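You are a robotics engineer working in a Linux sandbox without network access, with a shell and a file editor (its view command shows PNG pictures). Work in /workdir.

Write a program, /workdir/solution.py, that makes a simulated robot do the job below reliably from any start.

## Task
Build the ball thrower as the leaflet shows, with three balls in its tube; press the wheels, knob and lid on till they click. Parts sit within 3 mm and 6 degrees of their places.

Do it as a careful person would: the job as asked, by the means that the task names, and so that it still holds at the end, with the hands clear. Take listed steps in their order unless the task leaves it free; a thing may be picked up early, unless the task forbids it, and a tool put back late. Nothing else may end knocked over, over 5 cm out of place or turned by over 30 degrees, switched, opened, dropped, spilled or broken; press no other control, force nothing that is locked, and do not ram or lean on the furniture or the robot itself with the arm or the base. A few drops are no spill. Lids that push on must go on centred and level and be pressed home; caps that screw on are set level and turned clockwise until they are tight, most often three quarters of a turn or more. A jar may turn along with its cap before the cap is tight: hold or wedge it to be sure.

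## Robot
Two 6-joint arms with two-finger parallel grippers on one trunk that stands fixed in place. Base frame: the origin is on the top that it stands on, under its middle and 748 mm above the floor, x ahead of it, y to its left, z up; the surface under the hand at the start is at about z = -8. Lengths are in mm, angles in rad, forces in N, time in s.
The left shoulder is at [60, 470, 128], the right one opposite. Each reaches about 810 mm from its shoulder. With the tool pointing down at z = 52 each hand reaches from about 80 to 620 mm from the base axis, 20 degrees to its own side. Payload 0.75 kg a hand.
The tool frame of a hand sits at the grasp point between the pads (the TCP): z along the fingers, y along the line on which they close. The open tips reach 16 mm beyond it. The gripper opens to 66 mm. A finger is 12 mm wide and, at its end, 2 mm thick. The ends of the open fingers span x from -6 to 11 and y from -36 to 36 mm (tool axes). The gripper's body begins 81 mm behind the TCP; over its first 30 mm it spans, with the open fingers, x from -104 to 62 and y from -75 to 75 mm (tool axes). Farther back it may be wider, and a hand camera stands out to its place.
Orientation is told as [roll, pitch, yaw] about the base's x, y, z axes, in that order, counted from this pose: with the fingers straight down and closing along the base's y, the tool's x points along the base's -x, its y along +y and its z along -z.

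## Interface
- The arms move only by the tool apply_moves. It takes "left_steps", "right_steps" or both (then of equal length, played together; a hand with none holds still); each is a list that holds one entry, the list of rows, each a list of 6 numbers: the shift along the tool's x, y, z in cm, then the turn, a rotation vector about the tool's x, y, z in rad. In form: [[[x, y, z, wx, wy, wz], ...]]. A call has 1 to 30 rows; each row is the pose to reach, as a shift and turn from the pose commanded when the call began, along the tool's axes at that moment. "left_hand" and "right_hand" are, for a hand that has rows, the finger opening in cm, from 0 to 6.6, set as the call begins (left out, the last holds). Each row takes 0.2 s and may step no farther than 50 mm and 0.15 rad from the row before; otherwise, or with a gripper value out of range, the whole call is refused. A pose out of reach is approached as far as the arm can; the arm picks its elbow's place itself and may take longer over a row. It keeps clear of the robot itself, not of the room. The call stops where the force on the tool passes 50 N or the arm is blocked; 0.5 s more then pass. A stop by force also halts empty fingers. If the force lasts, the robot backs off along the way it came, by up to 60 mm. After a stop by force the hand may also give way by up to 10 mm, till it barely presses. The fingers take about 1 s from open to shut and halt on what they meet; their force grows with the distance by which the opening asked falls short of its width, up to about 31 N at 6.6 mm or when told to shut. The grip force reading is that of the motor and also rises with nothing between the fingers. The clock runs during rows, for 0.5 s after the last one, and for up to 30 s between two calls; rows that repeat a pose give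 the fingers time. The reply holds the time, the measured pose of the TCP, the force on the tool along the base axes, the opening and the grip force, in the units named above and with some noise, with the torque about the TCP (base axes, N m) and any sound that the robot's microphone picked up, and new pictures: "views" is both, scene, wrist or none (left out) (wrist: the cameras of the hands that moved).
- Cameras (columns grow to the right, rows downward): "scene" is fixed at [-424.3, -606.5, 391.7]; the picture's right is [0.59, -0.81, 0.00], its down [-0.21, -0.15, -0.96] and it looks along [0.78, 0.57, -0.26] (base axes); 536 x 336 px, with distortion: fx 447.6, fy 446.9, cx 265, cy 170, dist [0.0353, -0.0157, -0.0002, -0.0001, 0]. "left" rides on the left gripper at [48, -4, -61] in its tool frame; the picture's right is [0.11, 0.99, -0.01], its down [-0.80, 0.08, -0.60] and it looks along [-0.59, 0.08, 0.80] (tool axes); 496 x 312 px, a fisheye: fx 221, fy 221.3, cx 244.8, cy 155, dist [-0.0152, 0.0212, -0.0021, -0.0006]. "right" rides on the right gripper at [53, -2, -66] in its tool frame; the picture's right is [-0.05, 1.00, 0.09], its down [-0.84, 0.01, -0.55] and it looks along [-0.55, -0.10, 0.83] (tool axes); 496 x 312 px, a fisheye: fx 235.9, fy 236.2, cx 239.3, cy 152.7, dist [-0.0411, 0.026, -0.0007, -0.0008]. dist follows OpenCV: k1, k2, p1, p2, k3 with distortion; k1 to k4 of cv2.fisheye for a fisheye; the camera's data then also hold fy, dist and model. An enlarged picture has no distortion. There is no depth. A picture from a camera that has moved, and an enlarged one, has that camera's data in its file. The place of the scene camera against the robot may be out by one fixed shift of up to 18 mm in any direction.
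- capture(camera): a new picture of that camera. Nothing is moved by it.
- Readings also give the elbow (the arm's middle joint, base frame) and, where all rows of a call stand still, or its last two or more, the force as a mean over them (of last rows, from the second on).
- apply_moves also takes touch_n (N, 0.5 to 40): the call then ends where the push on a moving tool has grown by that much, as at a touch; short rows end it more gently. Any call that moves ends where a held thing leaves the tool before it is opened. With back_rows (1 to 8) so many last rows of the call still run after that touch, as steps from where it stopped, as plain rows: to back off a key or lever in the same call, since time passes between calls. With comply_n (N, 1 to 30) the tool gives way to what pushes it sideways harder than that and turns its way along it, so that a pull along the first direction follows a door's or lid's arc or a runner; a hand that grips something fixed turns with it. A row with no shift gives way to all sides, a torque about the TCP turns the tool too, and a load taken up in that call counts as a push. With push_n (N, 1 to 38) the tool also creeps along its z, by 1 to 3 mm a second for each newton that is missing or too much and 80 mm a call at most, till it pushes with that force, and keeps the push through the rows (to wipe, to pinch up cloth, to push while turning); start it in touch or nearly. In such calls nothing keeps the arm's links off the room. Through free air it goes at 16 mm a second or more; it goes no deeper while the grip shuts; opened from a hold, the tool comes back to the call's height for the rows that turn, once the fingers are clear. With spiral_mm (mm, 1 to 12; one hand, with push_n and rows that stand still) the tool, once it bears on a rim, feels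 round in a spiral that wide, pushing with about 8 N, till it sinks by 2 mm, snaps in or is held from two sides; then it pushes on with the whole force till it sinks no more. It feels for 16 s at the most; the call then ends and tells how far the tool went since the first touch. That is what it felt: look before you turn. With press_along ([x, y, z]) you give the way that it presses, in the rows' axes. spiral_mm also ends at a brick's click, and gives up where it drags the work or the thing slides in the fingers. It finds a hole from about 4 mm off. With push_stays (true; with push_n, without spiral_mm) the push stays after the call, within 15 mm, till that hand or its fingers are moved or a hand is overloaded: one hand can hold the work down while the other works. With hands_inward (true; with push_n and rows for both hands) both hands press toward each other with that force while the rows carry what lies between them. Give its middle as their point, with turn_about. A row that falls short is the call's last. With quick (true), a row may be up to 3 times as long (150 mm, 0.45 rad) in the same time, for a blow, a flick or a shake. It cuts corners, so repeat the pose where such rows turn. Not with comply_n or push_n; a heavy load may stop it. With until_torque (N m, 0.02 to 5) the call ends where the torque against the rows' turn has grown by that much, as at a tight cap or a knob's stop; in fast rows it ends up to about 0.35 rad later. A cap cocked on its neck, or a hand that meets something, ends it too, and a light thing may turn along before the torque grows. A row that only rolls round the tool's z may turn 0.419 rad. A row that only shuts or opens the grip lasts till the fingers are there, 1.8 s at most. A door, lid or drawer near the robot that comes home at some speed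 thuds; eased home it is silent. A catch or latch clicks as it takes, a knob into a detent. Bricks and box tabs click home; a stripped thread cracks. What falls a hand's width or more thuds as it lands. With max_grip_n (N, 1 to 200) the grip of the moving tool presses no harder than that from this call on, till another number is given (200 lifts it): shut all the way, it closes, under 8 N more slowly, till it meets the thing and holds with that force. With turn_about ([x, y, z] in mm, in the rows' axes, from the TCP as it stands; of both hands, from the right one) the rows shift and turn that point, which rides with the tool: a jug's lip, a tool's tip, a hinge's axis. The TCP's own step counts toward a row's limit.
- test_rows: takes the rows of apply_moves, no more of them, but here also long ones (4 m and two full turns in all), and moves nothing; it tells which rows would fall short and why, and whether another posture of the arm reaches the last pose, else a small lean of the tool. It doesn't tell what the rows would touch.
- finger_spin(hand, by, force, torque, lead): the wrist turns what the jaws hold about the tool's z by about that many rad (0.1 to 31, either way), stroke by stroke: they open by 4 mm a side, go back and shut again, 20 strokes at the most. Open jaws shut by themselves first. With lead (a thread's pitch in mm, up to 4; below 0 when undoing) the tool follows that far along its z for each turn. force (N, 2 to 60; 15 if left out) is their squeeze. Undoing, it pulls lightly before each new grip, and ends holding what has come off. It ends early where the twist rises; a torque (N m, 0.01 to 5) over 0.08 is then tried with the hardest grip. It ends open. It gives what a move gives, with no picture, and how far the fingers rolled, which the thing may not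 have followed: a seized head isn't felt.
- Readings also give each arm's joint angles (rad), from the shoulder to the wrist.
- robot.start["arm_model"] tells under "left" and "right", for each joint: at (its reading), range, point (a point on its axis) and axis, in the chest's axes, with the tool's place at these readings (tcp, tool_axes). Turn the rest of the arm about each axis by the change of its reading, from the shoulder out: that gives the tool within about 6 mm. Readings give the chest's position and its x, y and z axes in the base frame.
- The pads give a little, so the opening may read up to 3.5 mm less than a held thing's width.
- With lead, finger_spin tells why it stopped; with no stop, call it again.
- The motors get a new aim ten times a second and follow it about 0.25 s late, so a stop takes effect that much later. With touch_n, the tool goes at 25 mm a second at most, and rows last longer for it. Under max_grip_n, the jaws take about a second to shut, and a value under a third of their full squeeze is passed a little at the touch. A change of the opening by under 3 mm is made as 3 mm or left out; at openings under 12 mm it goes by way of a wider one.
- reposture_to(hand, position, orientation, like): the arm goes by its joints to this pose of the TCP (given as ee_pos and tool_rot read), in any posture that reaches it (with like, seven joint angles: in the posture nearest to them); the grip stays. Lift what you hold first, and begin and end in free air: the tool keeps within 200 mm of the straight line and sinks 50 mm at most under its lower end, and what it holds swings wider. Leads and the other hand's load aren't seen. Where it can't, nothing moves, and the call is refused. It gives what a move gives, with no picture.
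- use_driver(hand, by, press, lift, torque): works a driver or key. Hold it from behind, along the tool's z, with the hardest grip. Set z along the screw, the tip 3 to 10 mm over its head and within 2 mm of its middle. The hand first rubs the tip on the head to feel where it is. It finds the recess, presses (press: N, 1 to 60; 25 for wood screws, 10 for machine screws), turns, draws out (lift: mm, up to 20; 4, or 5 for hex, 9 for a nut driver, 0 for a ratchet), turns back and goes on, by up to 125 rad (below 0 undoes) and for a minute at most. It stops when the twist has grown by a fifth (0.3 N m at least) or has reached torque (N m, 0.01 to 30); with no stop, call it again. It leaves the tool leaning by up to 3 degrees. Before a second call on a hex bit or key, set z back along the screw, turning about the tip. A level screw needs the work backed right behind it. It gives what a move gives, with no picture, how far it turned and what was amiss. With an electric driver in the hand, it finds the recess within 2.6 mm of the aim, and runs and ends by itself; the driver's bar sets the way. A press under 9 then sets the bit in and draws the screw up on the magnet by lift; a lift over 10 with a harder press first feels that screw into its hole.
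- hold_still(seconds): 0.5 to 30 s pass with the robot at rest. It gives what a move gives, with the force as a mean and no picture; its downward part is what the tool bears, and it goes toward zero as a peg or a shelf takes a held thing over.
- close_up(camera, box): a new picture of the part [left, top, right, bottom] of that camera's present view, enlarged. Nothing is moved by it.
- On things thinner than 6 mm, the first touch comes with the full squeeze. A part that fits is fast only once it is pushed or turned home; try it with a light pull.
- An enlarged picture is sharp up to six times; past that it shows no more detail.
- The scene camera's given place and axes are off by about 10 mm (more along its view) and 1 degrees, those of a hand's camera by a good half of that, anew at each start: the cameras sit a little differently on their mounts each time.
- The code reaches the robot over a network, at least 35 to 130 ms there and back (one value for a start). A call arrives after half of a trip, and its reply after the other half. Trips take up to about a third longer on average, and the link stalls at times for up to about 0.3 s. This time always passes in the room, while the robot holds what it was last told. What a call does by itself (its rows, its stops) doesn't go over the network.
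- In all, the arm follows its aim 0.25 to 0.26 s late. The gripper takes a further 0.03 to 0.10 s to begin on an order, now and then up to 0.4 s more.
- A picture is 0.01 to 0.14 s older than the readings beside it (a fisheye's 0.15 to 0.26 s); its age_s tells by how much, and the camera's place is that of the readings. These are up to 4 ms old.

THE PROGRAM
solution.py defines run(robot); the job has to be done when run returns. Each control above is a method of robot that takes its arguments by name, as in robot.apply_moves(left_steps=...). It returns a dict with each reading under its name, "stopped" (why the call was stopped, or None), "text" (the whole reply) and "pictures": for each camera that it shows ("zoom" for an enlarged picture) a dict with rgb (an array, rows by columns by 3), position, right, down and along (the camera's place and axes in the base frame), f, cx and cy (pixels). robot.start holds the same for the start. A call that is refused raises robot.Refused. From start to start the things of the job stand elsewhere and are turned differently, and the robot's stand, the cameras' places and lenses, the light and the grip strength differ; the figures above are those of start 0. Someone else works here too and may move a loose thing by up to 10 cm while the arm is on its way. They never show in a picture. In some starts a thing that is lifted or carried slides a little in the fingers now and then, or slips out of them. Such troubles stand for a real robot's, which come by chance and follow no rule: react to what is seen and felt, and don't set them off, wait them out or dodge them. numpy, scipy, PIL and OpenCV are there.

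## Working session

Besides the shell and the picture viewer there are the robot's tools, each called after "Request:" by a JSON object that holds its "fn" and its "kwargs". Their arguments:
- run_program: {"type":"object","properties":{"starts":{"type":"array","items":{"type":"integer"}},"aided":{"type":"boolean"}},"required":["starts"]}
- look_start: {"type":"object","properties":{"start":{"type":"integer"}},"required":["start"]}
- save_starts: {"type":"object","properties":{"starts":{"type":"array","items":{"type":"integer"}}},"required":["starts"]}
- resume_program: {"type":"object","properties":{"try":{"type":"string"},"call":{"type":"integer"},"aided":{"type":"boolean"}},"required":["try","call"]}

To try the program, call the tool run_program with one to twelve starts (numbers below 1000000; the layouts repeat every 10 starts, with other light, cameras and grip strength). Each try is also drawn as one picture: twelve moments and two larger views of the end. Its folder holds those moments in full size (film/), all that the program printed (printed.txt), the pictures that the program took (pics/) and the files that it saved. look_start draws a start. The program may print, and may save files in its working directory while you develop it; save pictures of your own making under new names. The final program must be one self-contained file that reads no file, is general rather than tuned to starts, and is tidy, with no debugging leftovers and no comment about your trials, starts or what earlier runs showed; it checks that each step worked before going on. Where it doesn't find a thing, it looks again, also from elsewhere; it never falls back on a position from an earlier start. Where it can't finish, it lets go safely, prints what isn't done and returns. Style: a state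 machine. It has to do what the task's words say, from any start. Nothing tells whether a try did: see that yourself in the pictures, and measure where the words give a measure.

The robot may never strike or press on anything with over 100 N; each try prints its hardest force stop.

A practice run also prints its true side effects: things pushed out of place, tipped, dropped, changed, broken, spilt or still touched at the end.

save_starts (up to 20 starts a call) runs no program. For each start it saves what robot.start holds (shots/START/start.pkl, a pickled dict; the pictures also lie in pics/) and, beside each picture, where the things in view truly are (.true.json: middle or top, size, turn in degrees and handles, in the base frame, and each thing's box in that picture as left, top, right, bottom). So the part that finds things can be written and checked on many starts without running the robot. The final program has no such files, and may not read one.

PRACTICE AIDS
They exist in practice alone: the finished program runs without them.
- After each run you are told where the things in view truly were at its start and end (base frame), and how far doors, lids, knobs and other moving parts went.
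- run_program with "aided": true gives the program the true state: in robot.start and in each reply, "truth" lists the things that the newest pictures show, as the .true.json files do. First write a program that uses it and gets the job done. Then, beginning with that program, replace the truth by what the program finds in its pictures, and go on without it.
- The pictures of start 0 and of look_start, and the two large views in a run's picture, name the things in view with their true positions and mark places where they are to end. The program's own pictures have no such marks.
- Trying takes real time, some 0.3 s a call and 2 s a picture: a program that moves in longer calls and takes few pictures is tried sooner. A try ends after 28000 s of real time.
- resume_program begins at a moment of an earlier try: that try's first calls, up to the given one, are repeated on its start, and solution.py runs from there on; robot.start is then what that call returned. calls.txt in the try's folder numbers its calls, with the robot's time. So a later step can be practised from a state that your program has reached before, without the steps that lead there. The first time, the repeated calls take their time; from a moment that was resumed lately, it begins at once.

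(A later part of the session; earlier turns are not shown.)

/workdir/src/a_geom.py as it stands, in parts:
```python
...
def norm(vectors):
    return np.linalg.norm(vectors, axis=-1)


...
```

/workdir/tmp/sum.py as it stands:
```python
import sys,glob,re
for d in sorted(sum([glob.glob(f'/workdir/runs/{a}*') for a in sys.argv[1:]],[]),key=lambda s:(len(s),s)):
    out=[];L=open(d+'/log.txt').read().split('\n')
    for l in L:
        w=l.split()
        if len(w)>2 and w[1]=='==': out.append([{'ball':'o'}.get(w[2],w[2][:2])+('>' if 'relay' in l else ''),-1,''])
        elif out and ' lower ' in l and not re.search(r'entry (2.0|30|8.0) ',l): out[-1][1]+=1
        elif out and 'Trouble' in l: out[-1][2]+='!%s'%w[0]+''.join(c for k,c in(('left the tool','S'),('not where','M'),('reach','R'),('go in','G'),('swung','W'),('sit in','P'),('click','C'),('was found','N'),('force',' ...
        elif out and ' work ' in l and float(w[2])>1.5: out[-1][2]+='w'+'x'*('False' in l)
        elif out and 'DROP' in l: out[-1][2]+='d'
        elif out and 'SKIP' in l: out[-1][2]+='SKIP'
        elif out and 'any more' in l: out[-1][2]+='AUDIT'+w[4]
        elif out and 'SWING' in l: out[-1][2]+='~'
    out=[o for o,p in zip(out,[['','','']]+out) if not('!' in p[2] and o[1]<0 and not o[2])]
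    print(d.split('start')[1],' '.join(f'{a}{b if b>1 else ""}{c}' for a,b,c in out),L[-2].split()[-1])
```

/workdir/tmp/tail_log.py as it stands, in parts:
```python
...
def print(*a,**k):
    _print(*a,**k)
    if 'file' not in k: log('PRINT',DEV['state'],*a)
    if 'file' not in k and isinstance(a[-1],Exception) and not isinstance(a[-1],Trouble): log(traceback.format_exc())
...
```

Request:
{"fn": "run_program", "kwargs": {"starts": [46,92,55,84,96,99], "aided": true}}

```text
start 46: the program crashed; ended at 635 s after 429 calls; force stops 0; side effects: none; picture: runs/042_start46/film.png
truly, at the start (base frame, mm): thrower base middle [259.0, 22.0, 58.0], turned -89.0 degrees; white ball chute middle [186.0, 290.0, 16.0], turned -85.0 degrees; wheel motor middle [199.0, -140.0, 27.0], turned -118.0 degrees; wheel motor middle [66.0, -117.0, 27.0], turned -143.0 degrees; orange ramp middle [355.0, -255.0, 24.0], turned -70.0 degrees; red wheel guard middle [493.0, -188.0, 39.0], turned -40.0 degrees; battery pack middle [228.0, 399.0, 23.0], turned -60.0 degrees; clear feed tube middle [291.0, 381.0, 60.0], turned -72.0 degrees; yellow practice ball middle [400.0, 407.0, 27.0], turned -98.0 degrees; yellow practice ball middle [389.0, 334.0, 27.0], turned 172.0 degrees; yellow practice ball middle [379.0, 261.0, 27.0], turned -65.0 degrees; green throwing wheel middle [270.0, -173.0, 6.0], turned -111.0 degrees; green throwing wheel middle [360.0, -190.0, 6.0], turned -107.0 degrees; white speed knob middle [286.0, 225.0, 7.0], turned -102.0 degrees; blue tube lid middle [264.0, 295.0, 7.0], turned -95.0 degrees; ball holder middle [389.0, 334.0, 4.0], turned -98.0 degrees
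truly, at the end (base frame, mm): thrower base middle [259.0, 22.0, 58.0], turned -89.0 degrees; white ball chute middle [186.0, 290.0, 16.0], turned -85.0 degrees; wheel motor middle [199.0, -140.0, 27.0], turned -118.0 degrees; wheel motor middle [66.0, -117.0, 27.0], turned -143.0 degrees; orange ramp middle [355.0, -255.0, 24.0], turned -70.0 degrees; red wheel guard middle [493.0, -188.0, 39.0], turned -40.0 degrees; battery pack middle [228.0, 399.0, 23.0], turned -60.0 degrees; clear feed tube middle [291.0, 381.0, 60.0], turned -72.0 degrees; yellow practice ball middle [385.0, 393.0, 27.0], turned -98.0 degrees; yellow practice ball middle [517.0, 300.0, 17.0], turned 167.0 degrees; yellow practice ball middle [366.0, 247.0, 27.0], turned -64.0 degrees; green throwing wheel middle [270.0, -173.0, 6.0], turned -111.0 degrees; green throwing wheel middle [360.0, -190.0, 6.0], turned -107.0 degrees; white speed knob middle [286.0, 225.0, 7.0], turned -102.0 degrees; blue tube lid middle [264.0, 295.0, 7.0], turned -95.0 degrees; ball holder middle [376.0, 320.0, 4.0], turned -97.0 degrees
Traceback (most recent call last):
  File "solution.py", line 2048, in run
    job.approach();thing=job.thing;D=job.hold.width;off=0;c0=where()[1];off=thing.middle-c0;c=c0;DEV['state']='grasp'
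    ~~~~~~~~~~~~^^
  File "solution.py", line 1971, in new
    r=old(s,*a,**k)
  File "solution.py", line 1797, in approach
    raise Trouble(f"the {kind.name} is not where it was")
<run_path>.Trouble: the ball is not where it was

start 92: the program crashed; ended at 468 s after 312 calls; force stops 0; side effects: none; picture: runs/042_start92/film.png
truly, at the start (base frame, mm): thrower base middle [319.0, 36.0, 58.0], turned -95.0 degrees; white ball chute middle [118.0, 221.0, 16.0], turned -92.0 degrees; wheel motor middle [271.0, 410.0, 26.0], turned -74.0 degrees; wheel motor middle [194.0, -258.0, 26.0], turned -91.0 degrees; orange ramp middle [316.0, -275.0, 23.0], turned -106.0 degrees; red wheel guard middle [427.0, -271.0, 39.0], turned 15.0 degrees; battery pack middle [192.0, -167.0, 22.0], turned -68.0 degrees; clear feed tube middle [357.0, 355.0, 59.0], turned -119.0 degrees; yellow practice ball middle [476.0, 339.0, 26.0], turned 75.0 degrees; yellow practice ball middle [465.0, 271.0, 26.0], turned -99.0 degrees; yellow practice ball middle [454.0, 204.0, 26.0], turned -149.0 degrees; green throwing wheel middle [260.0, -203.0, 6.0], turned -106.0 degrees; green throwing wheel middle [339.0, -218.0, 6.0], turned -106.0 degrees; white speed knob middle [252.0, 221.0, 7.0], turned -112.0 degrees; blue tube lid middle [314.0, 273.0, 6.0], turned -70.0 degrees; ball holder middle [465.0, 271.0, 4.0], turned -99.0 degrees
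truly, at the end (base frame, mm): thrower base middle [319.0, 36.0, 58.0], turned -95.0 degrees; white ball chute middle [118.0, 221.0, 16.0], turned -92.0 degrees; wheel motor middle [271.0, 410.0, 26.0], turned -74.0 degrees; wheel motor middle [194.0, -258.0, 26.0], turned -91.0 degrees; orange ramp middle [316.0, -275.0, 23.0], turned -106.0 degrees; red wheel guard middle [427.0, -271.0, 39.0], turned 15.0 degrees; battery pack middle [192.0, -167.0, 22.0], turned -68.0 degrees; clear feed tube middle [357.0, 355.0, 59.0], turned -119.0 degrees; yellow practice ball middle [450.0, 375.0, 17.0], turned 6.0 degrees; yellow practice ball middle [473.0, 281.0, 26.0], turned -98.0 degrees; yellow practice ball middle [461.0, 214.0, 26.0], turned -149.0 degrees; green throwing wheel middle [260.0, -203.0, 6.0], turned -106.0 degrees; green throwing wheel middle [339.0, -218.0, 6.0], turned -106.0 degrees; white speed knob middle [252.0, 221.0, 7.0], turned -112.0 degrees; blue tube lid middle [314.0, 273.0, 6.0], turned -70.0 degrees; ball holder middle [473.0, 281.0, 4.0], turned -100.0 degrees
Traceback (most recent call last):
  File "solution.py", line 2048, in run
    job.approach();thing=job.thing;D=job.hold.width;off=0;c0=where()[1];off=thing.middle-c0;c=c0;DEV['state']='grasp'
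    ~~~~~~~~~~~~^^
  File "solution.py", line 1971, in new
    r=old(s,*a,**k)
  File "solution.py", line 1797, in approach
    raise Trouble(f"the {kind.name} is not where it was")
<run_path>.Trouble: the ball is not where it was

start 55: the program crashed; ended at 767 s after 528 calls; force stops 0; side effects: bt ball0 on the floor; bt ball1 on the floor; picture: runs/042_start55/film.png
truly, at the start (base frame, mm): thrower base middle [368.0, 1.0, 54.0], turned -91.0 degrees; white ball chute middle [100.0, 135.0, 14.0], turned -93.0 degrees; wheel motor middle [199.0, -110.0, 24.0], turned -79.0 degrees; wheel motor middle [129.0, -229.0, 24.0], turned -112.0 degrees; orange ramp middle [163.0, 358.0, 21.0], turned 165.0 degrees; red wheel guard middle [405.0, -261.0, 36.0], turned -13.0 degrees; battery pack middle [262.0, -256.0, 20.0], turned 8.0 degrees; clear feed tube middle [259.0, 337.0, 56.0], turned -113.0 degrees; yellow practice ball middle [488.0, 315.0, 23.0], turned -109.0 degrees; yellow practice ball middle [465.0, 247.0, 23.0], turned -109.0 degrees; yellow practice ball middle [442.0, 179.0, 23.0], turned -50.0 degrees; green throwing wheel middle [152.0, -177.0, 4.0], turned -74.0 degrees; green throwing wheel middle [326.0, -193.0, 4.0], turned -65.0 degrees; white speed knob middle [184.0, 129.0, 5.0], turned -68.0 degrees; blue tube lid middle [323.0, 317.0, 4.0], turned -131.0 degrees; leaflet middle [593.0, -53.0, 136.0], turned -92.0 degrees
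truly, at the end (base frame, mm): thrower base middle [368.0, 1.0, 54.0], turned -91.0 degrees; white ball chute middle [100.0, 135.0, 14.0], turned -93.0 degrees; wheel motor middle [199.0, -110.0, 24.0], turned -79.0 degrees; wheel motor middle [129.0, -229.0, 24.0], turned -112.0 degrees; orange ramp middle [163.0, 358.0, 21.0], turned 165.0 degrees; red wheel guard middle [405.0, -261.0, 36.0], turned -13.0 degrees; battery pack middle [262.0, -256.0, 20.0], turned 8.0 degrees; clear feed tube middle [259.0, 337.0, 56.0], turned -113.0 degrees; yellow practice ball middle [450.0, 157.0, 23.0], turned -43.0 degrees; green throwing wheel middle [152.0, -177.0, 4.0], turned -74.0 degrees; green throwing wheel middle [326.0, -193.0, 4.0], turned -65.0 degrees; white speed knob middle [184.0, 129.0, 5.0], turned -68.0 degrees; blue tube lid middle [323.0, 317.0, 4.0], turned -131.0 degrees; ball holder middle [461.0, 228.0, 2.0], turned -99.0 degrees; leaflet middle [593.0, -53.0, 136.0], turned -92.0 degrees
Traceback (most recent call last):
  File "solution.py", line 2048, in run
    job.approach();thing=job.thing;D=job.hold.width;off=0;c0=where()[1];off=thing.middle-c0;c=c0;DEV['state']='grasp'
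    ~~~~~~~~~~~~^^
  File "solution.py", line 1971, in new
    r=old(s,*a,**k)
  File "solution.py", line 1797, in approach
    raise Trouble(f"the {kind.name} is not where it was")
<run_path>.Trouble: the ball is not where it was

start 84: the program crashed; ended at 902 s after 616 calls; force stops 0; side effects: bt ball1 on the floor; picture: runs/042_start84/film.png
truly, at the start (base frame, mm): thrower base middle [374.0, 82.0, 57.0], turned -84.0 degrees; white ball chute middle [267.0, 309.0, 14.0], turned -99.0 degrees; wheel motor middle [165.0, -57.0, 24.0], turned -66.0 degrees; wheel motor middle [356.0, -214.0, 24.0], turned -66.0 degrees; orange ramp middle [162.0, 345.0, 21.0], turned -169.0 degrees; red wheel guard middle [485.0, -167.0, 38.0], turned 23.0 degrees; battery pack middle [433.0, -218.0, 20.0], turned -6.0 degrees; clear feed tube middle [271.0, 449.0, 59.0], turned -108.0 degrees; yellow practice ball middle [457.0, 481.0, 23.0], turned 22.0 degrees; yellow practice ball middle [440.0, 408.0, 23.0], turned 51.0 degrees; yellow practice ball middle [423.0, 335.0, 23.0], turned -69.0 degrees; green throwing wheel middle [295.0, -122.0, 3.0], turned -83.0 degrees; green throwing wheel middle [370.0, -120.0, 3.0], turned -83.0 degrees; white speed knob middle [343.0, 361.0, 4.0], turned -82.0 degrees; blue tube lid middle [357.0, 284.0, 3.0], turned -102.0 degrees; leaflet middle [635.0, 88.0, 118.0], turned -83.0 degrees
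truly, at the end (base frame, mm): thrower base middle [374.0, 82.0, 57.0], turned -84.0 degrees; white ball chute middle [267.0, 309.0, 14.0], turned -99.0 degrees; wheel motor middle [165.0, -57.0, 24.0], turned -66.0 degrees; wheel motor middle [356.0, -214.0, 24.0], turned -66.0 degrees; orange ramp middle [162.0, 345.0, 21.0], turned -169.0 degrees; red wheel guard middle [485.0, -167.0, 38.0], turned 23.0 degrees; battery pack middle [433.0, -218.0, 20.0], turned -6.0 degrees; clear feed tube middle [271.0, 449.0, 59.0], turned -108.0 degrees; yellow practice ball middle [447.0, 463.0, 23.0], turned 19.0 degrees; yellow practice ball middle [409.0, 318.0, 23.0], turned -68.0 degrees; green throwing wheel middle [295.0, -122.0, 3.0], turned -83.0 degrees; green throwing wheel middle [370.0, -120.0, 3.0], turned -83.0 degrees; white speed knob middle [343.0, 361.0, 4.0], turned -82.0 degrees; blue tube lid middle [352.0, 282.0, 3.0], turned -102.0 degrees; ball holder middle [428.0, 390.0, 0.0], turned -105.0 degrees; leaflet middle [635.0, 88.0, 118.0], turned -83.0 degrees
Traceback (most recent call last):
  File "solution.py", line 2048, in run
    job.approach();thing=job.thing;D=job.hold.width;off=0;c0=where()[1];off=thing.middle-c0;c=c0;DEV['state']='grasp'
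    ~~~~~~~~~~~~^^
  File "solution.py", line 1971, in new
    r=old(s,*a,**k)
  File "solution.py", line 1797, in approach
    raise Trouble(f"the {kind.name} is not where it was")
<run_path>.Trouble: the ball is not where it was

start 96: the program crashed; ended at 582 s after 398 calls; force stops 0; side effects: none; picture: runs/042_start96/film.png
truly, at the start (base frame, mm): thrower base middle [259.0, 22.0, 58.0], turned -89.0 degrees; white ball chute middle [186.0, 290.0, 16.0], turned -85.0 degrees; wheel motor middle [199.0, -140.0, 27.0], turned -118.0 degrees; wheel motor middle [66.0, -117.0, 27.0], turned -143.0 degrees; orange ramp middle [355.0, -255.0, 24.0], turned -70.0 degrees; red wheel guard middle [493.0, -188.0, 39.0], turned -40.0 degrees; battery pack middle [228.0, 399.0, 23.0], turned -60.0 degrees; clear feed tube middle [291.0, 381.0, 60.0], turned -72.0 degrees; yellow practice ball middle [400.0, 407.0, 27.0], turned -98.0 degrees; yellow practice ball middle [389.0, 334.0, 27.0], turned 172.0 degrees; yellow practice ball middle [379.0, 261.0, 27.0], turned -65.0 degrees; green throwing wheel middle [270.0, -173.0, 6.0], turned -111.0 degrees; green throwing wheel middle [360.0, -190.0, 6.0], turned -107.0 degrees; white speed knob middle [286.0, 225.0, 7.0], turned -102.0 degrees; blue tube lid middle [264.0, 295.0, 7.0], turned -95.0 degrees; ball holder middle [389.0, 334.0, 4.0], turned -98.0 degrees
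truly, at the end (base frame, mm): thrower base middle [259.0, 22.0, 58.0], turned -89.0 degrees; white ball chute middle [186.0, 290.0, 16.0], turned -85.0 degrees; wheel motor middle [199.0, -140.0, 27.0], turned -118.0 degrees; wheel motor middle [66.0, -117.0, 27.0], turned -143.0 degrees; orange ramp middle [355.0, -255.0, 24.0], turned -70.0 degrees; red wheel guard middle [493.0, -188.0, 39.0], turned -40.0 degrees; battery pack middle [228.0, 399.0, 23.0], turned -60.0 degrees; clear feed tube middle [291.0, 381.0, 60.0], turned -72.0 degrees; yellow practice ball middle [403.0, 426.0, 27.0], turned -98.0 degrees; yellow practice ball middle [365.0, 335.0, 25.0], turned -81.0 degrees; yellow practice ball middle [381.0, 281.0, 27.0], turned -64.0 degrees; green throwing wheel middle [270.0, -173.0, 6.0], turned -111.0 degrees; green throwing wheel middle [360.0, -190.0, 6.0], turned -107.0 degrees; white speed knob middle [286.0, 225.0, 7.0], turned -102.0 degrees; blue tube lid middle [264.0, 295.0, 7.0], turned -95.0 degrees; ball holder middle [392.0, 353.0, 4.0], turned -98.0 degrees
Traceback (most recent call last):
  File "solution.py", line 2048, in run
    job.approach();thing=job.thing;D=job.hold.width;off=0;c0=where()[1];off=thing.middle-c0;c=c0;DEV['state']='grasp'
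    ~~~~~~~~~~~~^^
  File "solution.py", line 1971, in new
    r=old(s,*a,**k)
  File "solution.py", line 1797, in approach
    raise Trouble(f"the {kind.name} is not where it was")
<run_path>.Trouble: the ball is not where it was

start 99: the program ran to its end; ended at 2623 s after 1825 calls; force stops 0; side effects: none; picture: runs/042_start99/film.png
truly, at the start (base frame, mm): thrower base middle [316.0, 47.0, 58.0], turned -98.0 degrees; white ball chute middle [177.0, 274.0, 15.0], turned -125.0 degrees; wheel motor middle [113.0, -68.0, 25.0], turned -98.0 degrees; wheel motor middle [99.0, -159.0, 25.0], turned -67.0 degrees; orange ramp middle [328.0, -200.0, 22.0], turned -58.0 degrees; red wheel guard middle [484.0, -119.0, 39.0], turned 10.0 degrees; battery pack middle [209.0, 417.0, 21.0], turned -87.0 degrees; clear feed tube middle [301.0, 422.0, 60.0], turned -111.0 degrees; yellow practice ball middle [422.0, 424.0, 26.0], turned -51.0 degrees; yellow practice ball middle [436.0, 357.0, 26.0], turned -78.0 degrees; yellow practice ball middle [450.0, 291.0, 26.0], turned 167.0 degrees; green throwing wheel middle [246.0, -129.0, 4.0], turned -77.0 degrees; green throwing wheel middle [378.0, -147.0, 4.0], turned -108.0 degrees; white speed knob middle [234.0, 253.0, 5.0], turned -104.0 degrees; blue tube lid middle [278.0, 350.0, 5.0], turned -67.0 degrees; leaflet middle [615.0, 90.0, 128.0], turned -90.0 degrees
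truly, at the end (base frame, mm): thrower base middle [316.0, 47.0, 58.0], turned -98.0 degrees; white ball chute middle [177.0, 274.0, 15.0], turned -125.0 degrees; wheel motor middle [113.0, -68.0, 25.0], turned -98.0 degrees; wheel motor middle [99.0, -159.0, 25.0], turned -67.0 degrees; orange ramp middle [328.0, -200.0, 22.0], turned -58.0 degrees; red wheel guard middle [484.0, -119.0, 39.0], turned 10.0 degrees; battery pack middle [209.0, 417.0, 21.0], turned -87.0 degrees; clear feed tube middle [301.0, 422.0, 60.0], turned -111.0 degrees; yellow practice ball middle [382.0, 412.0, 15.0], turned 78.0 degrees; yellow practice ball middle [435.0, 357.0, 26.0], turned -81.0 degrees; yellow practice ball middle [449.0, 291.0, 26.0], turned 154.0 degrees; green throwing wheel middle [246.0, -129.0, 4.0], turned -77.0 degrees; green throwing wheel middle [378.0, -147.0, 4.0], turned -108.0 degrees; white speed knob middle [234.0, 253.0, 5.0], turned -104.0 degrees; blue tube lid middle [278.0, 350.0, 5.0], turned -67.0 degrees; ball holder middle [435.0, 358.0, 2.0], turned -78.0 degrees
```

```bash
cd /workdir; for s in 46 92 55 84 96; do echo == $s; cut -d' ' -f1-5,9- runs/042_start$s/exp.txt | tail -n 7; done; echo == 99; cut -d' ' -f1-5,9- runs/042_start99/exp.txt | awk 'NR<=16 || NR>70'; wc -l runs/042*/exp.txt
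```

```text
== 46
0 4 1.1 -2 0.12 [-1.9 -1.0 -2.6] [-3.7 .5 1.1] [-3.5 -.1 1.3] [1.2 1.2 1.2 1.2 1.2] 
0 5 1.7 -2 0.12 [-.7 -.8 -2.5] [-2.4 -.6 -.4] [-1.8 -.3 -.4] [1.9 1.9 1.9 1.9 1.9] 
0 6 2.3 -2 0.12 [-3.9 -.6 -3.2] [-4.1 .3 -.2] [-4.1 -.4 -.6] [1.9 1.9 1.9 1.9 1.9] 
0 7 2.9 -2 0.12 [-3.0 .1 -2.6] [-3.2 -.4 -2.4] [-3.6 -.1 -2.5] [3.1 3.1 3.1 3.1 3.1] 
0 8 1.1 1 0.12 [2.0 .0 -3.5] [1.0 -.1 1.0] [.8 -.1 1.9] [1.2 1.2 1.2 1.2 1.2] 
0 9 1.7 1 0.12 [.6 -.5 -1.1] [-1.4 -.6 -.1] [-1.7 -.0 -.0] [1.9 1.9 1.9 1.9 1.9] 
0 10 2.3 1 0.12 [3.3 -.8 -2.1] [1.4 .3 -.7] [1.6 -.1 -.1] [1.9 1.9 1.9 1.9 1.9] 
== 92
0 0 1.1 1 0.12 [1.6 .3 -3.4] [1.7 .8 2.3] [1.6 .4 1.9] [1.3 1.3 1.3 1.3 1.3] 
0 1 1.7 1 0.12 [-.1 1.8 -4.5] [.6 .6 1.9] [.4 .3 1.1] [.9 1.3 1.3 1.3 1.3] 
0 2 2.3 1 0.12 [1.9 .7 -1.8] [-.2 .3 -.7] [-.2 .6 -.2] [2.5 2.5 2.5 2.5 2.5] 
0 3 2.9 1 0.12 [1.5 1.2 -1.9] [.9 .4 -.1] [.8 1.0 -.1] [2.5 3.3 3.3 3.3 3.3] 
0 4 1.1 -2 0.12 [-2.2 1.8 -1.5] [-3.7 .5 1.6] [-3.9 -.0 1.4] [1.3 1.3 1.3 1.3 1.3] 
0 5 1.7 -2 0.12 [-2.4 2.2 -2.2] [-3.4 .8 2.3] [-4.1 .1 2.1] [1.3 1.3 1.3 1.3 1.3] 
0 6 2.3 -2 0.12 [-4.3 1.4 -3.1] [-5.6 .6 .1] [-5.2 .5 .1] [2.1 2.1 2.1 2.1 2.1] 
== 55
0 7 2.9 -2 0.24 [-.1 .3 -2.4] [-.3 -.2 -1.8] [-.3 .6 -1.5] [3.1 3.1 3.1 3.1 3.1] 
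0 8 1.1 1 0.24 [.8 -.5 -1.9] [-1.3 .4 2.1] [-1.2 .5 1.9] [1.1 1.1 1.1 1.1 1.1] 
0 9 1.7 1 0.24 [3.0 -.8 -1.0] [2.3 .2 2.0] [1.5 .4 1.3] [1.1 1.1 1.1 1.1 1.1] 
0 10 2.3 1 0.24 [3.1 .4 .0] [1.5 -.1 .7] [1.8 .7 -.3] [2.1 2.1 2.1 2.1 2.5] 
0 11 2.9 1 0.24 [2.1 .4 .0] [1.4 .4 -.9] [1.8 .1 -.8] [3.1 3.1 3.1 3.1 3.4] 
0 12 1.1 -2 0.24 [7.5 -.4 -1.1] [5.1 .4 1.2] [5.3 .3 1.8] [1.5 1.5 1.5 1.5 1.5] 
0 13 1.7 -2 0.24 [-1.6 -.5 .1] [-3.7 .2 1.8] [-3.6 -.0 1.1] [1.5 1.5 1.5 1.5 1.5] 
== 84
0 11 2.9 1 0.12 [1.3 -.4 -3.0] [-.6 -.3 -.6] [-.1 -.5 -1.1] [2.6 2.6 2.6 2.6 2.6] 
0 12 1.1 -2 0.12 [-2.8 .2 -3.0] [-4.4 -.3 1.1] [-4.2 .1 .3] [1.4 1.4 1.4 1.4 1.4] 
0 13 1.7 -2 0.12 [-3.5 1.1 -3.8] [-2.8 -.5 .3] [-3.2 -.0 .8] [1.4 1.4 1.4 1.4 1.4] 
0 14 2.3 -2 0.12 [-2.1 -.1 -3.9] [-3.7 .1 -1.3] [-3.0 -.1 -.9] [2.6 2.6 2.6 2.6 2.6] 
0 15 2.9 -2 0.12 [-1.5 -.1 -3.6] [.9 .8 27] [1.8 .6 26] [2.3 2.8] 
0 16 1.1 1 0.12 [.6 .6 -3.6] [-.8 -.6 1.2] [-1.1 -1.2 1.9] [1.0 1.0 1.0 1.0 1.0] 
0 17 1.7 1 0.12 [1.2 -.9 -2.7] [-.5 -.8 .5] [.2 -.4 .1] [1.9 1.9 1.9 1.9 1.9] 
== 96
0 3 2.9 1 0.12 [-.6 -.6 -3.5] [-1.4 .1 -3.2] [-1.6 -.5 -2.8] [3.2 3.1 3.1 3.1 3.2] 
0 4 1.1 -2 0.12 [-2.7 .1 -3.0] [-4.5 -.9 .7] [-4.3 -.0 1.4] [1.2 1.1 1.1 1.1 1.2] 
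0 5 1.7 -2 0.12 [-1.9 .5 -2.8] [-4.3 -.2 -.2] [-4.2 -.3 -.6] [2.1 2.1 2.1 2.1 2.1] 
0 6 2.3 -2 0.12 [.3 -.1 -2.1] [-1.1 -.5 -.9] [-.8 -.5 -.5] [2.1 2.1 2.1 2.1 2.2] 
0 7 2.9 -2 0.12 [-2.2 .0 -.6] [-1.7 -.2 -1.4] [-1.7 -.7 -1.0] [2.9 3.0 3.0 3.0 3.1] 
0 8 1.1 1 0.12 [4.8 .7 -1.4] [2.9 -.7 1.4] [2.5 -.9 1.3] [1.1 1.0 1.0 1.0 1.0] 
0 9 1.7 1 0.12 [3.2 -.1 -1.4] [2.5 -.7 -.2] [2.4 -.3 -.7] [2.0 2.0 2.0 2.0 2.0] 
== 99
0 0 1.1 1 0.12 [.2 -.0 -3.6] [-.0 .8 2.6] [-1.0 .7 2.8] [.8 .8 .8 .8 .8] 
0 1 1.7 1 0.12 [-.4 -.1 -4.0] [-.5 1.0 1.8] [-.8 .9 .9] [1.6 1.6 1.6 1.6 1.6] 
0 2 2.3 1 0.12 [1.2 .6 -2.6] [-.6 .7 .1] [.0 .7 -.6] [2.7 2.7 2.7 2.7 2.7] 
0 3 2.9 1 0.12 [-.1 .3 -3.2] [-2.2 .6 -.4] [-2.2 .2 -.4] [2.7 2.7 2.7 2.7 2.7] 
0 4 1.1 -2 0.12 [-2.1 .1 -2.6] [-2.4 .7 3.3] [-2.8 .8 3.1] [.8 .5 .5 .5 .8] 
0 5 1.7 -2 0.12 [-1.7 .6 -3.0] [-2.9 .4 1.5] [-2.4 .5 1.1] [1.6 1.6 1.6 1.6 1.6] 
0 6 2.3 -2 0.12 [-2.8 .4 -3.2] [-4.5 .5 -.0] [-4.3 .9 .0] [2.7 2.7 2.7 2.7 2.7] 
0 7 2.9 -2 0.12 [-1.5 .8 -2.1] [-3.0 .7 -.2] [-3.6 .8 -.3] [2.7 2.7 2.7 2.7 2.7] 
0 8 1.1 1 0.12 [.9 .8 -3.8] [.6 .7 2.9] [.5 .6 3.0] [.8 .5 .5 .5 .8] 
0 9 1.7 1 0.12 [-.3 .6 -2.3] [-1.7 .6 1.1] [-1.9 .7 .8] [1.6 1.6 1.6 1.6 1.6] 
0 10 2.3 1 0.12 [.9 .0 -3.3] [-.8 .7 -.6] [-.6 .6 -.2] [2.7 2.7 2.7 2.7 2.7] 
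0 11 2.9 1 0.12 [.5 .9 -3.1] [-.6 .2 -.2] [-.9 .1 -.2] [2.7 2.7 2.7 2.7 2.7] 
0 12 1.1 -2 0.12 [-2.2 .0 -2.8] [-2.9 1.1 3.7] [-2.7 .5 3.2] [.8 .5 .5 .5 .8] 
0 13 1.7 -2 0.12 [-1.9 -.3 -2.0] [-2.5 .7 1.4] [-3.5 .4 1.3] [1.6 1.6 1.6 1.6 1.6] 
0 14 2.3 -2 0.12 [-2.1 .4 -2.5] [-3.7 .5 -.2] [-3.4 1.1 -.4] [2.7 2.7 2.7 2.7 2.7] 
0 15 2.9 -2 0.12 [-1.3 .5 -2.2] [-3.4 .3 .1] [-3.1 -.0 .2] [2.7 2.7 2.7 2.7 2.7] 
   11 runs/042_start46/exp.txt
   14 runs/042_start55/exp.txt
   18 runs/042_start84/exp.txt
    7 runs/042_start92/exp.txt
   10 runs/042_start96/exp.txt
   57 runs/042_start99/exp.txt
  117 total
```

```bash
cd /workdir && python3 - <<'E'
import re,glob,numpy as np
R=[]
for f in sorted(glob.glob('runs/042*/exp.txt')):
    for l in open(f):
        v=[np.array(x.split(),float) for x in re.findall(r'\[(.*?)\]',l)];w=l.split()
        R.append((float(w[2]),v[3][2]))
        if v[3][2]>10 or abs(v[3][0])>10 or 'S' in l: print(f[9:16],l.strip())
print(len(R))
E
tail -n 2 runs/042_start99/exp.txt; for s in 46 92 55 84 96 99; do echo == $s; grep -E "MOVED|TEXT|== " runs/042_start$s/log.txt | cut -c1-110 | tail -n 8; done; grep " lower " runs/042_start92/log.txt | tail -n 6
```

```text
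start84 0 9 1.7 1 0.12 [1.3 -.1 -2.2] [-.2 -.8 -3.8] [3.2 -1.2 26] [3.1 -1.2 25] [1.2 1.4]
start84 0 15 2.9 -2 0.12 [-2.1 .7 -2.7] [-1.5 -.1 -3.6] [.9 .8 27] [1.8 .6 26] [2.3 2.8]
start99 1 0 1.1 1 0.12 [.3 .3 -2.3] [.0 .2 -3.5] [-10.8 -66 30] [44 -11.2 34] [.5 .8]
117
2 26 1.7 1 0.12 [.7 .1 -1.9] [.1 .2 -2.9] [-.9 .0 .8] [-1.5 -.6 1.8] [1.6 1.6 1.6 1.6 1.6] 
2 27 2.3 1 0.12 [.8 .5 -2.0] [1.8 .1 -2.5] [-.4 .3 -.3] [-.5 .0 .4] [2.4 2.4 2.4 2.4 2.4] 
== 46
76 == ball left  lean 0.12  t 192
331   MOVED ball holder [382 330 4.0] tilt 0 from [389 334 4.0]
361   MOVED ball holder [377 324 4.0] tilt 0 from [382 330 4.0]
425 == ball left  lean 0.12  t 511
== 92
75 == ball left  lean 0.12  t 185
152   MOVED ball holder [468 281 4.0] tilt 0 from [465 271 4.0]
308 == ball left  lean 0.12  t 405
== 55
245   MOVED ball holder [461 231 2.0] tilt 0 from [462 237 2.0]
334   MOVED ball holder [469 238 2.0] tilt 0 from [462 237 2.0]
335   MOVED ball holder [468 231 2.0] tilt 0 from [461 231 2.0]
458   MOVED ball holder [468 226 10.0] tilt 5 from [468 231 2.0]
461   TEXT grasp ['heard: thud']
521   TEXT grasp ['heard: thud, thud']
523 == ball left  lean 0.24  t 626
524   MOVED yellow practice ball [1172 189 -696] tilt 49 from [1156 192 -696]
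== 84
76 == ball left  lean 0.12  t 191
530   MOVED ball holder [435 404 .0] tilt 0 from [440 408 .0]
578   MOVED ball holder [434 397 .0] tilt 0 from [435 404 .0]
608   MOVED ball holder [432 391 .0] tilt 0 from [434 397 .0]
610   TEXT grasp ['heard: thud, thud']
610 == ball left  lean 0.12  t 645
611   MOVED yellow practice ball [1075 427 -696] tilt 60 from [974 399 -691]
612   MOVED yellow practice ball [1165 451 -696] tilt 63 from [1075 427 -696]
== 96
75 == ball left  lean 0.12  t 183
272   MOVED ball holder [393 342 4.0] tilt 0 from [389 334 4.0]
303   MOVED ball holder [393 348 4.0] tilt 0 from [393 342 4.0]
394 == ball left  lean 0.12  t 478
== 99
74 == ball left  lean 0.12  t 183
933 == ball left  lean 0.12  t 888
966 == ball left  lean 0.12  t 906
225   lower [-.7 .4 1.0 .9] entry 6.0 F 1.3
244   lower [1.6 .1 .0 .4] entry 8.0 F 7.9
257   lower [-.7 -.1 .8 -2.8] entry 6.0 F .6
275   lower [-.2 .4 -.8 .6] entry 8.0 F 2.3
287   lower [-.8 -.3 1.4 -3.3] entry 6.0 F 1.0
305   lower [1.1 -.4 1.5 .7] entry 8.0 F 6.6
```

```bash
cd /workdir && python3 tmp/sum.py 035_start84 036_start99 036_start92; grep -n "cradle" runs/042_start84/log.txt | sed -n '10p;16p'; awk '$1>=535 && $1<=560' runs/042_start84/calls.txt | head -0; grep -h "left the tool" runs/0{15,16,18,35,36,40}*/log.txt | grep TEXT | awk '{print $3}' | sort | uniq -c; for f in runs/0{15,16,18,35,36,40}*/log.txt; do awk -v f=$f '$2=="=="{k=$3} $2=="lower"&&st==0{l=$1} $2=="=="{st=0;l=0} $2=="lower"{st=1} /TEXT.*left the tool/{printf "%s:%s+%d/r%s ", substr(f,15,2),k,$1-l,$7}' $f; done
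```

```text
84 ch mo mo wh wh ra> ra gu kn2 ba> ba tu o o o li 1515
92 ch mo mo wh wh ra3 gu kn ba>!592M ba2 tu o o o li 1218
99 ch mo mo wh wh ra2 gu2 kn ba tu o o o!973S o li 1286
33:375   cradle 38.6 39.1 F .0
51:544   cradle 37.4 38.0 F .4
     38 grasp
     12 seat
      4 set_down
31:chute+2/r4 31:guard+5/r5 39:motor+2/r4 39:motor+2/r4 39:motor+5/rin 43:chute+2/r4 43:guard+5/r5 46:ball+1/rin 46:ball+1/r9 46:ball+1/r6 46:ball+1/r7 46:ball+1/r8 50:battery+5/rin 50:battery+5/rin 52:battery+5/rin 53:ramp+5/rin 55:ball+1/rin 55:ball+1/r6 55:ball+1/r8 55:ball+1/r6 59:ball+1/r7 78:ball+16/r1 80:motor+5/r5 80:guard+5/rin 80:battery+5/r7 80:lid+5/rin 82:battery+5/r5 84:ball+30/r1 84:ball+37/r1 84:ball+44/r1 84:ball+58/r1 84:ball+51/r1 88:battery+5/r9 88:battery+5/r20 89:ball+23/r1 89:ball+37/r1 89:ball+30/r1 89:ball+37/r1 92:ball+30/r1 92:ball+37/r1 92:ball+30/r1 92:ball+37/r1 92:ball+44/r1 95:ball+30/r1 95:ball+44/r1 95:ball+37/r1 95:ball+44/r1 95:ball+51/r1 95:ball+58/r1 99:ball+30/r1 99:ball+36/r1 99:ball+37/r1 46:motor+5/r5 95:guard+401/r2 
```

```bash
cd /workdir && cat > solution.py <<'E'
import numpy as np
from scipy.spatial.transform import Rotation as Ro
def run(robot):
    r=robot.hold_still(seconds=0.5)
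    def show(r):
        R=Ro.from_euler('xyz',r['left_tool_rot']).as_matrix()@np.diag([-1,1,-1.]);p=np.array(r['left_ee_pos'])
        t=min((t for t in r['truth'] if 'practice' in t['name']),key=lambda t:np.linalg.norm(t['centre']-p))
        h=[t for t in r['truth'] if 'holder' in t['name']]
        print(p,(R.T@(t['centre']-p)).round(1),t['centre'],t['tilt'],t['yaw'],r['left_grip_width'],r['left_grasp_force'],h and (h[0]['centre'],h[0]['tilt']));return R
    r=robot.apply_moves(left_steps=[[[0]*6]],views='wrist');R=show(r)
    for i in range(10):
        r=robot.apply_moves(left_steps=[[list(R.T@(0,0,.4))+[0]*3]]);show(r)
E
```

```text
(no output)
```

Request:
{"fn": "resume_program", "kwargs": {"try": "042_start84", "call": 544, "aided": true}}

```text
start 84: the program ran to its end; ended at 814 s after 12 calls; force stops 0; side effects: the hand isn't clear of bt ball1; picture: runs/043_start84/film.png
truly, at the start (base frame, mm): thrower base middle [374.0, 82.0, 57.0], turned -84.0 degrees; white ball chute middle [267.0, 309.0, 14.0], turned -99.0 degrees; wheel motor middle [165.0, -57.0, 24.0], turned -66.0 degrees; wheel motor middle [356.0, -214.0, 24.0], turned -66.0 degrees; orange ramp middle [162.0, 345.0, 21.0], turned -169.0 degrees; red wheel guard middle [485.0, -167.0, 38.0], turned 23.0 degrees; battery pack middle [433.0, -218.0, 20.0], turned -6.0 degrees; clear feed tube middle [271.0, 449.0, 59.0], turned -108.0 degrees; yellow practice ball middle [457.0, 481.0, 23.0], turned 22.0 degrees; yellow practice ball middle [440.0, 408.0, 23.0], turned 51.0 degrees; yellow practice ball middle [423.0, 335.0, 23.0], turned -69.0 degrees; green throwing wheel middle [295.0, -122.0, 3.0], turned -83.0 degrees; green throwing wheel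 middle [370.0, -120.0, 3.0], turned -83.0 degrees; white speed knob middle [343.0, 361.0, 4.0], turned -82.0 degrees; blue tube lid middle [357.0, 284.0, 3.0], turned -102.0 degrees; leaflet middle [635.0, 88.0, 118.0], turned -83.0 degrees
truly, at the end (base frame, mm): thrower base middle [374.0, 82.0, 57.0], turned -84.0 degrees; white ball chute middle [267.0, 309.0, 14.0], turned -99.0 degrees; wheel motor middle [165.0, -57.0, 24.0], turned -66.0 degrees; wheel motor middle [356.0, -214.0, 24.0], turned -66.0 degrees; orange ramp middle [162.0, 345.0, 21.0], turned -169.0 degrees; red wheel guard middle [485.0, -167.0, 38.0], turned 23.0 degrees; battery pack middle [433.0, -218.0, 20.0], turned -6.0 degrees; clear feed tube middle [271.0, 449.0, 59.0], turned -108.0 degrees; yellow practice ball middle [450.0, 477.0, 23.0], turned 22.0 degrees; yellow practice ball middle [435.0, 404.0, 23.0], turned -57.0 degrees; yellow practice ball middle [419.0, 331.0, 23.0], turned -68.0 degrees; green throwing wheel middle [295.0, -122.0, 3.0], turned -83.0 degrees; green throwing wheel middle [370.0, -120.0, 3.0], turned -83.0 degrees; white speed knob middle [343.0, 361.0, 4.0], turned -82.0 degrees; blue tube lid middle [357.0, 284.0, 3.0], turned -102.0 degrees; ball holder middle [435.0, 404.0, 0.0], turned -102.0 degrees
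[433.8 404.4  19.5] [-1.6 -0.3 -3.3] [435.0, 404.0, 23.0] 51 -57.0 42.8 0.0 ([435.0, 404.0, 0.0], 0)
[432.  404.6  19.4] [-3.4 -0.1 -3.3] [435.0, 404.0, 23.0] 51 -57.0 42.8 0.1 ([435.0, 404.0, 0.0], 0)
[429.5 405.1  19.2] [-5.9 -0.1 -3.3] [435.0, 404.0, 23.0] 51 -57.0 42.8 0.0 ([435.0, 404.0, 0.0], 0)
[428.8 405.3  20.8] [-6.5 -0.1 -1.7] [435.0, 404.0, 23.0] 51 -57.0 42.8 0.0 ([435.0, 404.0, 0.0], 0)
[429.6 405.3  24.7] [-5.4 -0.1  2.2] [435.0, 404.0, 23.0] 51 -57.0 42.8 0.1 ([435.0, 404.0, 0.0], 0)
[430.3 404.9  29.4] [-4.2  0.3  6.8] [435.0, 404.0, 23.0] 51 -57.0 42.8 0.1 ([435.0, 404.0, 0.0], 0)
[429.7 405.1  32.2] [-4.6  0.3  9.6] [435.0, 404.0, 23.0] 51 -57.0 42.8 0.0 ([435.0, 404.0, 0.0], 0)
[429.6 404.9  36.6] [-4.3  0.6 14. ] [435.0, 404.0, 23.0] 51 -57.0 42.8 0.1 ([435.0, 404.0, 0.0], 0)
[429.5 405.1  41.1] [-4.   0.6 18.5] [435.0, 404.0, 23.0] 51 -57.0 42.8 0.1 ([435.0, 404.0, 0.0], 0)
[429.3 405.4  44.9] [-4.   0.5 22.3] [435.0, 404.0, 23.0] 51 -57.0 42.8 0.1 ([435.0, 404.0, 0.0], 0)
[429.6 405.3  49. ] [-3.4  0.6 26.4] [435.0, 404.0, 23.0] 51 -57.0 42.8 0.1 ([435.0, 404.0, 0.0], 0)
```

Request:
{"fn": "resume_program", "kwargs": {"try": "042_start84", "call": 545, "aided": true}}

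```text
start 84: the program ran to its end; ended at 815 s after 12 calls; force stops 0; side effects: bt ball1 is still touched; picture: runs/044_start84/film.png
truly, at the start (base frame, mm): thrower base middle [374.0, 82.0, 57.0], turned -84.0 degrees; white ball chute middle [267.0, 309.0, 14.0], turned -99.0 degrees; wheel motor middle [165.0, -57.0, 24.0], turned -66.0 degrees; wheel motor middle [356.0, -214.0, 24.0], turned -66.0 degrees; orange ramp middle [162.0, 345.0, 21.0], turned -169.0 degrees; red wheel guard middle [485.0, -167.0, 38.0], turned 23.0 degrees; battery pack middle [433.0, -218.0, 20.0], turned -6.0 degrees; clear feed tube middle [271.0, 449.0, 59.0], turned -108.0 degrees; yellow practice ball middle [457.0, 481.0, 23.0], turned 22.0 degrees; yellow practice ball middle [440.0, 408.0, 23.0], turned 51.0 degrees; yellow practice ball middle [423.0, 335.0, 23.0], turned -69.0 degrees; green throwing wheel middle [295.0, -122.0, 3.0], turned -83.0 degrees; green throwing wheel middle [370.0, -120.0, 3.0], turned -83.0 degrees; white speed knob middle [343.0, 361.0, 4.0], turned -82.0 degrees; blue tube lid middle [357.0, 284.0, 3.0], turned -102.0 degrees; leaflet middle [635.0, 88.0, 118.0], turned -83.0 degrees
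truly, at the end (base frame, mm): thrower base middle [374.0, 82.0, 57.0], turned -84.0 degrees; white ball chute middle [267.0, 309.0, 14.0], turned -99.0 degrees; wheel motor middle [165.0, -57.0, 24.0], turned -66.0 degrees; wheel motor middle [356.0, -214.0, 24.0], turned -66.0 degrees; orange ramp middle [162.0, 345.0, 21.0], turned -169.0 degrees; red wheel guard middle [485.0, -167.0, 38.0], turned 23.0 degrees; battery pack middle [433.0, -218.0, 20.0], turned -6.0 degrees; clear feed tube middle [271.0, 449.0, 59.0], turned -108.0 degrees; yellow practice ball middle [450.0, 476.0, 23.0], turned 22.0 degrees; yellow practice ball middle [435.0, 403.0, 50.0], turned -52.0 degrees; yellow practice ball middle [419.0, 330.0, 23.0], turned -68.0 degrees; green throwing wheel middle [295.0, -122.0, 3.0], turned -83.0 degrees; green throwing wheel middle [370.0, -120.0, 3.0], turned -83.0 degrees; white speed knob middle [343.0, 361.0, 4.0], turned -82.0 degrees; blue tube lid middle [357.0, 284.0, 3.0], turned -102.0 degrees; ball holder middle [434.0, 403.0, 0.0], turned -102.0 degrees
[433.7 403.7  19.5] [-0.8 -0.7 -3.4] [434.0, 403.0, 23.0] 51 -57.0 38.0 0.2 ([434.0, 403.0, 0.0], 0)
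[431.8 404.   19.4] [-2.7 -0.7 -3.3] [434.0, 403.0, 23.0] 51 -54.0 37.7 0.1 ([434.0, 403.0, 0.0], 0)
[429.1 404.4  19.2] [-5.4 -0.5 -3.3] [434.0, 403.0, 23.0] 51 -52.0 37.7 0.0 ([434.0, 403.0, 0.0], 0)
[429.  404.4  20.6] [-5.5 -0.5 -2.9] [434.0, 403.0, 24.0] 51 -51.0 37.7 0.0 ([434.0, 403.0, 0.0], 0)
[429.9 404.1  25.2] [-5.5 -1.1 -0.3] [435.0, 402.0, 26.0] 48 -52.0 37.7 0.1 ([434.0, 403.0, 0.0], 0)
[430.1 403.6  29.1] [-5.2 -0.6 -0.4] [435.0, 402.0, 30.0] 48 -52.0 37.7 0.0 ([434.0, 403.0, 0.0], 0)
[429.6 404.2  32.8] [-5.7 -1.1  0.3] [435.0, 402.0, 33.0] 48 -52.0 37.7 0.1 ([434.0, 403.0, 0.0], 0)
[429.6 404.8  36.8] [-5.6 -0.7  0.3] [435.0, 403.0, 37.0] 48 -52.0 37.7 0.1 ([434.0, 403.0, 0.0], 0)
[429.4 405.1  41.4] [-5.  -1.1 -0.1] [434.0, 403.0, 42.0] 48 -52.0 37.7 0.1 ([434.0, 403.0, 0.0], 0)
[429.3 404.9  44.9] [-5.1 -0.9 -0.6] [434.0, 403.0, 46.0] 48 -52.0 37.7 0.2 ([434.0, 403.0, 0.0], 0)
[429.3 405.3  49.2] [-6.1 -1.1 -0.2] [435.0, 403.0, 50.0] 48 -52.0 37.7 0.4 ([434.0, 403.0, 0.0], 0)
```

```bash
cd /workdir && sed -n 543,549p runs/042_start84/calls.txt && cat > solution.py <<'E'
import numpy as np
from scipy.spatial.transform import Rotation as Ro
def run(robot):
    def show(r):
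        R=Ro.from_euler('xyz',r['left_tool_rot']).as_matrix()@np.diag([-1,1,-1.]);p=np.array(r['left_ee_pos'])
        t=min((t for t in r['truth'] if 'practice' in t['name']),key=lambda t:np.linalg.norm(t['centre']-p))
        print(p,(R.T@(t['centre']-p)).round(1),t['centre'],t['tilt'],t['yaw'],r['left_grip_width']);return R,t['centre'][2]-p[2]
    r=robot.apply_moves(left_steps=[[[0]*6]],views='wrist');R,d=show(r)
    if d>0:
        show(robot.apply_moves(left_steps=[[list(R.T@(0.4,0,h))+[0]*3 for h in(1.9,2.9,3.9,3.9)]]))
E
```

```text
543 802.3 s apply_moves
544 803.5 s apply_moves
545 804.4 s apply_moves
546 806.3 s apply_moves
547 809.1 s hold_still
548 809.9 s apply_moves
549 810.0 s capture
```

Request:
{"fn": "resume_program", "kwargs": {"try": "042_start84", "call": 545, "aided": true}}

```text
start 84: the program ran to its end; ended at 807 s after 2 calls; force stops 0; side effects: the hand isn't clear of bt ball1; picture: runs/045_start84/film.png
truly, at the start (base frame, mm): thrower base middle [374.0, 82.0, 57.0], turned -84.0 degrees; white ball chute middle [267.0, 309.0, 14.0], turned -99.0 degrees; wheel motor middle [165.0, -57.0, 24.0], turned -66.0 degrees; wheel motor middle [356.0, -214.0, 24.0], turned -66.0 degrees; orange ramp middle [162.0, 345.0, 21.0], turned -169.0 degrees; red wheel guard middle [485.0, -167.0, 38.0], turned 23.0 degrees; battery pack middle [433.0, -218.0, 20.0], turned -6.0 degrees; clear feed tube middle [271.0, 449.0, 59.0], turned -108.0 degrees; yellow practice ball middle [457.0, 481.0, 23.0], turned 22.0 degrees; yellow practice ball middle [440.0, 408.0, 23.0], turned 51.0 degrees; yellow practice ball middle [423.0, 335.0, 23.0], turned -69.0 degrees; green throwing wheel middle [295.0, -122.0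, 3.0], turned -83.0 degrees; green throwing wheel middle [370.0, -120.0, 3.0], turned -83.0 degrees; white speed knob middle [343.0, 361.0, 4.0], turned -82.0 degrees; blue tube lid middle [357.0, 284.0, 3.0], turned -102.0 degrees; leaflet middle [635.0, 88.0, 118.0], turned -83.0 degrees
truly, at the end (base frame, mm): thrower base middle [374.0, 82.0, 57.0], turned -84.0 degrees; white ball chute middle [267.0, 309.0, 14.0], turned -99.0 degrees; wheel motor middle [165.0, -57.0, 24.0], turned -66.0 degrees; wheel motor middle [356.0, -214.0, 24.0], turned -66.0 degrees; orange ramp middle [162.0, 345.0, 21.0], turned -169.0 degrees; red wheel guard middle [485.0, -167.0, 38.0], turned 23.0 degrees; battery pack middle [433.0, -218.0, 20.0], turned -6.0 degrees; clear feed tube middle [271.0, 449.0, 59.0], turned -108.0 degrees; yellow practice ball middle [450.0, 476.0, 23.0], turned 22.0 degrees; yellow practice ball middle [434.0, 403.0, 22.0], turned -36.0 degrees; yellow practice ball middle [419.0, 330.0, 23.0], turned -68.0 degrees; green throwing wheel middle [295.0, -122.0, 3.0], turned -83.0 degrees; green throwing wheel middle [370.0, -120.0, 3.0], turned -83.0 degrees; white speed knob middle [343.0, 361.0, 4.0], turned -82.0 degrees; blue tube lid middle [357.0, 284.0, 3.0], turned -102.0 degrees; ball holder middle [434.0, 403.0, 0.0], turned -102.0 degrees
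[433.7 403.7  19.5] [-0.8 -0.7 -3.4] [434.0, 403.0, 23.0] 51 -57.0 38.0
[432.5 405.   49.3] [ 0.4 -0.8 27.4] [434.0, 403.0, 22.0] 29 -36.0 37.5
```

Request:
{"fn": "resume_program", "kwargs": {"try": "042_start84", "call": 546, "aided": true}}

```text
start 84: the program ran to its end; ended at 807 s after 1 calls; force stops 0; side effects: the hand isn't clear of bt ball1; picture: runs/046_start84/film.png
truly, at the start (base frame, mm): thrower base middle [374.0, 82.0, 57.0], turned -84.0 degrees; white ball chute middle [267.0, 309.0, 14.0], turned -99.0 degrees; wheel motor middle [165.0, -57.0, 24.0], turned -66.0 degrees; wheel motor middle [356.0, -214.0, 24.0], turned -66.0 degrees; orange ramp middle [162.0, 345.0, 21.0], turned -169.0 degrees; red wheel guard middle [485.0, -167.0, 38.0], turned 23.0 degrees; battery pack middle [433.0, -218.0, 20.0], turned -6.0 degrees; clear feed tube middle [271.0, 449.0, 59.0], turned -108.0 degrees; yellow practice ball middle [457.0, 481.0, 23.0], turned 22.0 degrees; yellow practice ball middle [440.0, 408.0, 23.0], turned 51.0 degrees; yellow practice ball middle [423.0, 335.0, 23.0], turned -69.0 degrees; green throwing wheel middle [295.0, -122.0, 3.0], turned -83.0 degrees; green throwing wheel middle [370.0, -120.0, 3.0], turned -83.0 degrees; white speed knob middle [343.0, 361.0, 4.0], turned -82.0 degrees; blue tube lid middle [357.0, 284.0, 3.0], turned -102.0 degrees; leaflet middle [635.0, 88.0, 118.0], turned -83.0 degrees
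truly, at the end (base frame, mm): thrower base middle [374.0, 82.0, 57.0], turned -84.0 degrees; white ball chute middle [267.0, 309.0, 14.0], turned -99.0 degrees; wheel motor middle [165.0, -57.0, 24.0], turned -66.0 degrees; wheel motor middle [356.0, -214.0, 24.0], turned -66.0 degrees; orange ramp middle [162.0, 345.0, 21.0], turned -169.0 degrees; red wheel guard middle [485.0, -167.0, 38.0], turned 23.0 degrees; battery pack middle [433.0, -218.0, 20.0], turned -6.0 degrees; clear feed tube middle [271.0, 449.0, 59.0], turned -108.0 degrees; yellow practice ball middle [450.0, 476.0, 23.0], turned 22.0 degrees; yellow practice ball middle [434.0, 403.0, 23.0], turned -7.0 degrees; yellow practice ball middle [419.0, 330.0, 23.0], turned -68.0 degrees; green throwing wheel middle [295.0, -122.0, 3.0], turned -83.0 degrees; green throwing wheel middle [370.0, -120.0, 3.0], turned -83.0 degrees; white speed knob middle [343.0, 361.0, 4.0], turned -82.0 degrees; blue tube lid middle [357.0, 284.0, 3.0], turned -102.0 degrees; ball holder middle [434.0, 403.0, 0.0], turned -102.0 degrees
[433.2 402.7  49.9] [ 2.2  1.5 26.8] [434.0, 403.0, 23.0] 27 -7.0 37.5
```

```bash
cd /workdir && python3 - <<'E'
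s=open('solution.py').read()
s=s[:s.index('    if d>0:')]+"    for i in range(13): show(robot.apply_moves(left_steps=[[list(R.T@(.04,0,.6))+[0]*3]]))\n"
open('solution.py','w').write(s)
E
```

```text
(no output)
```

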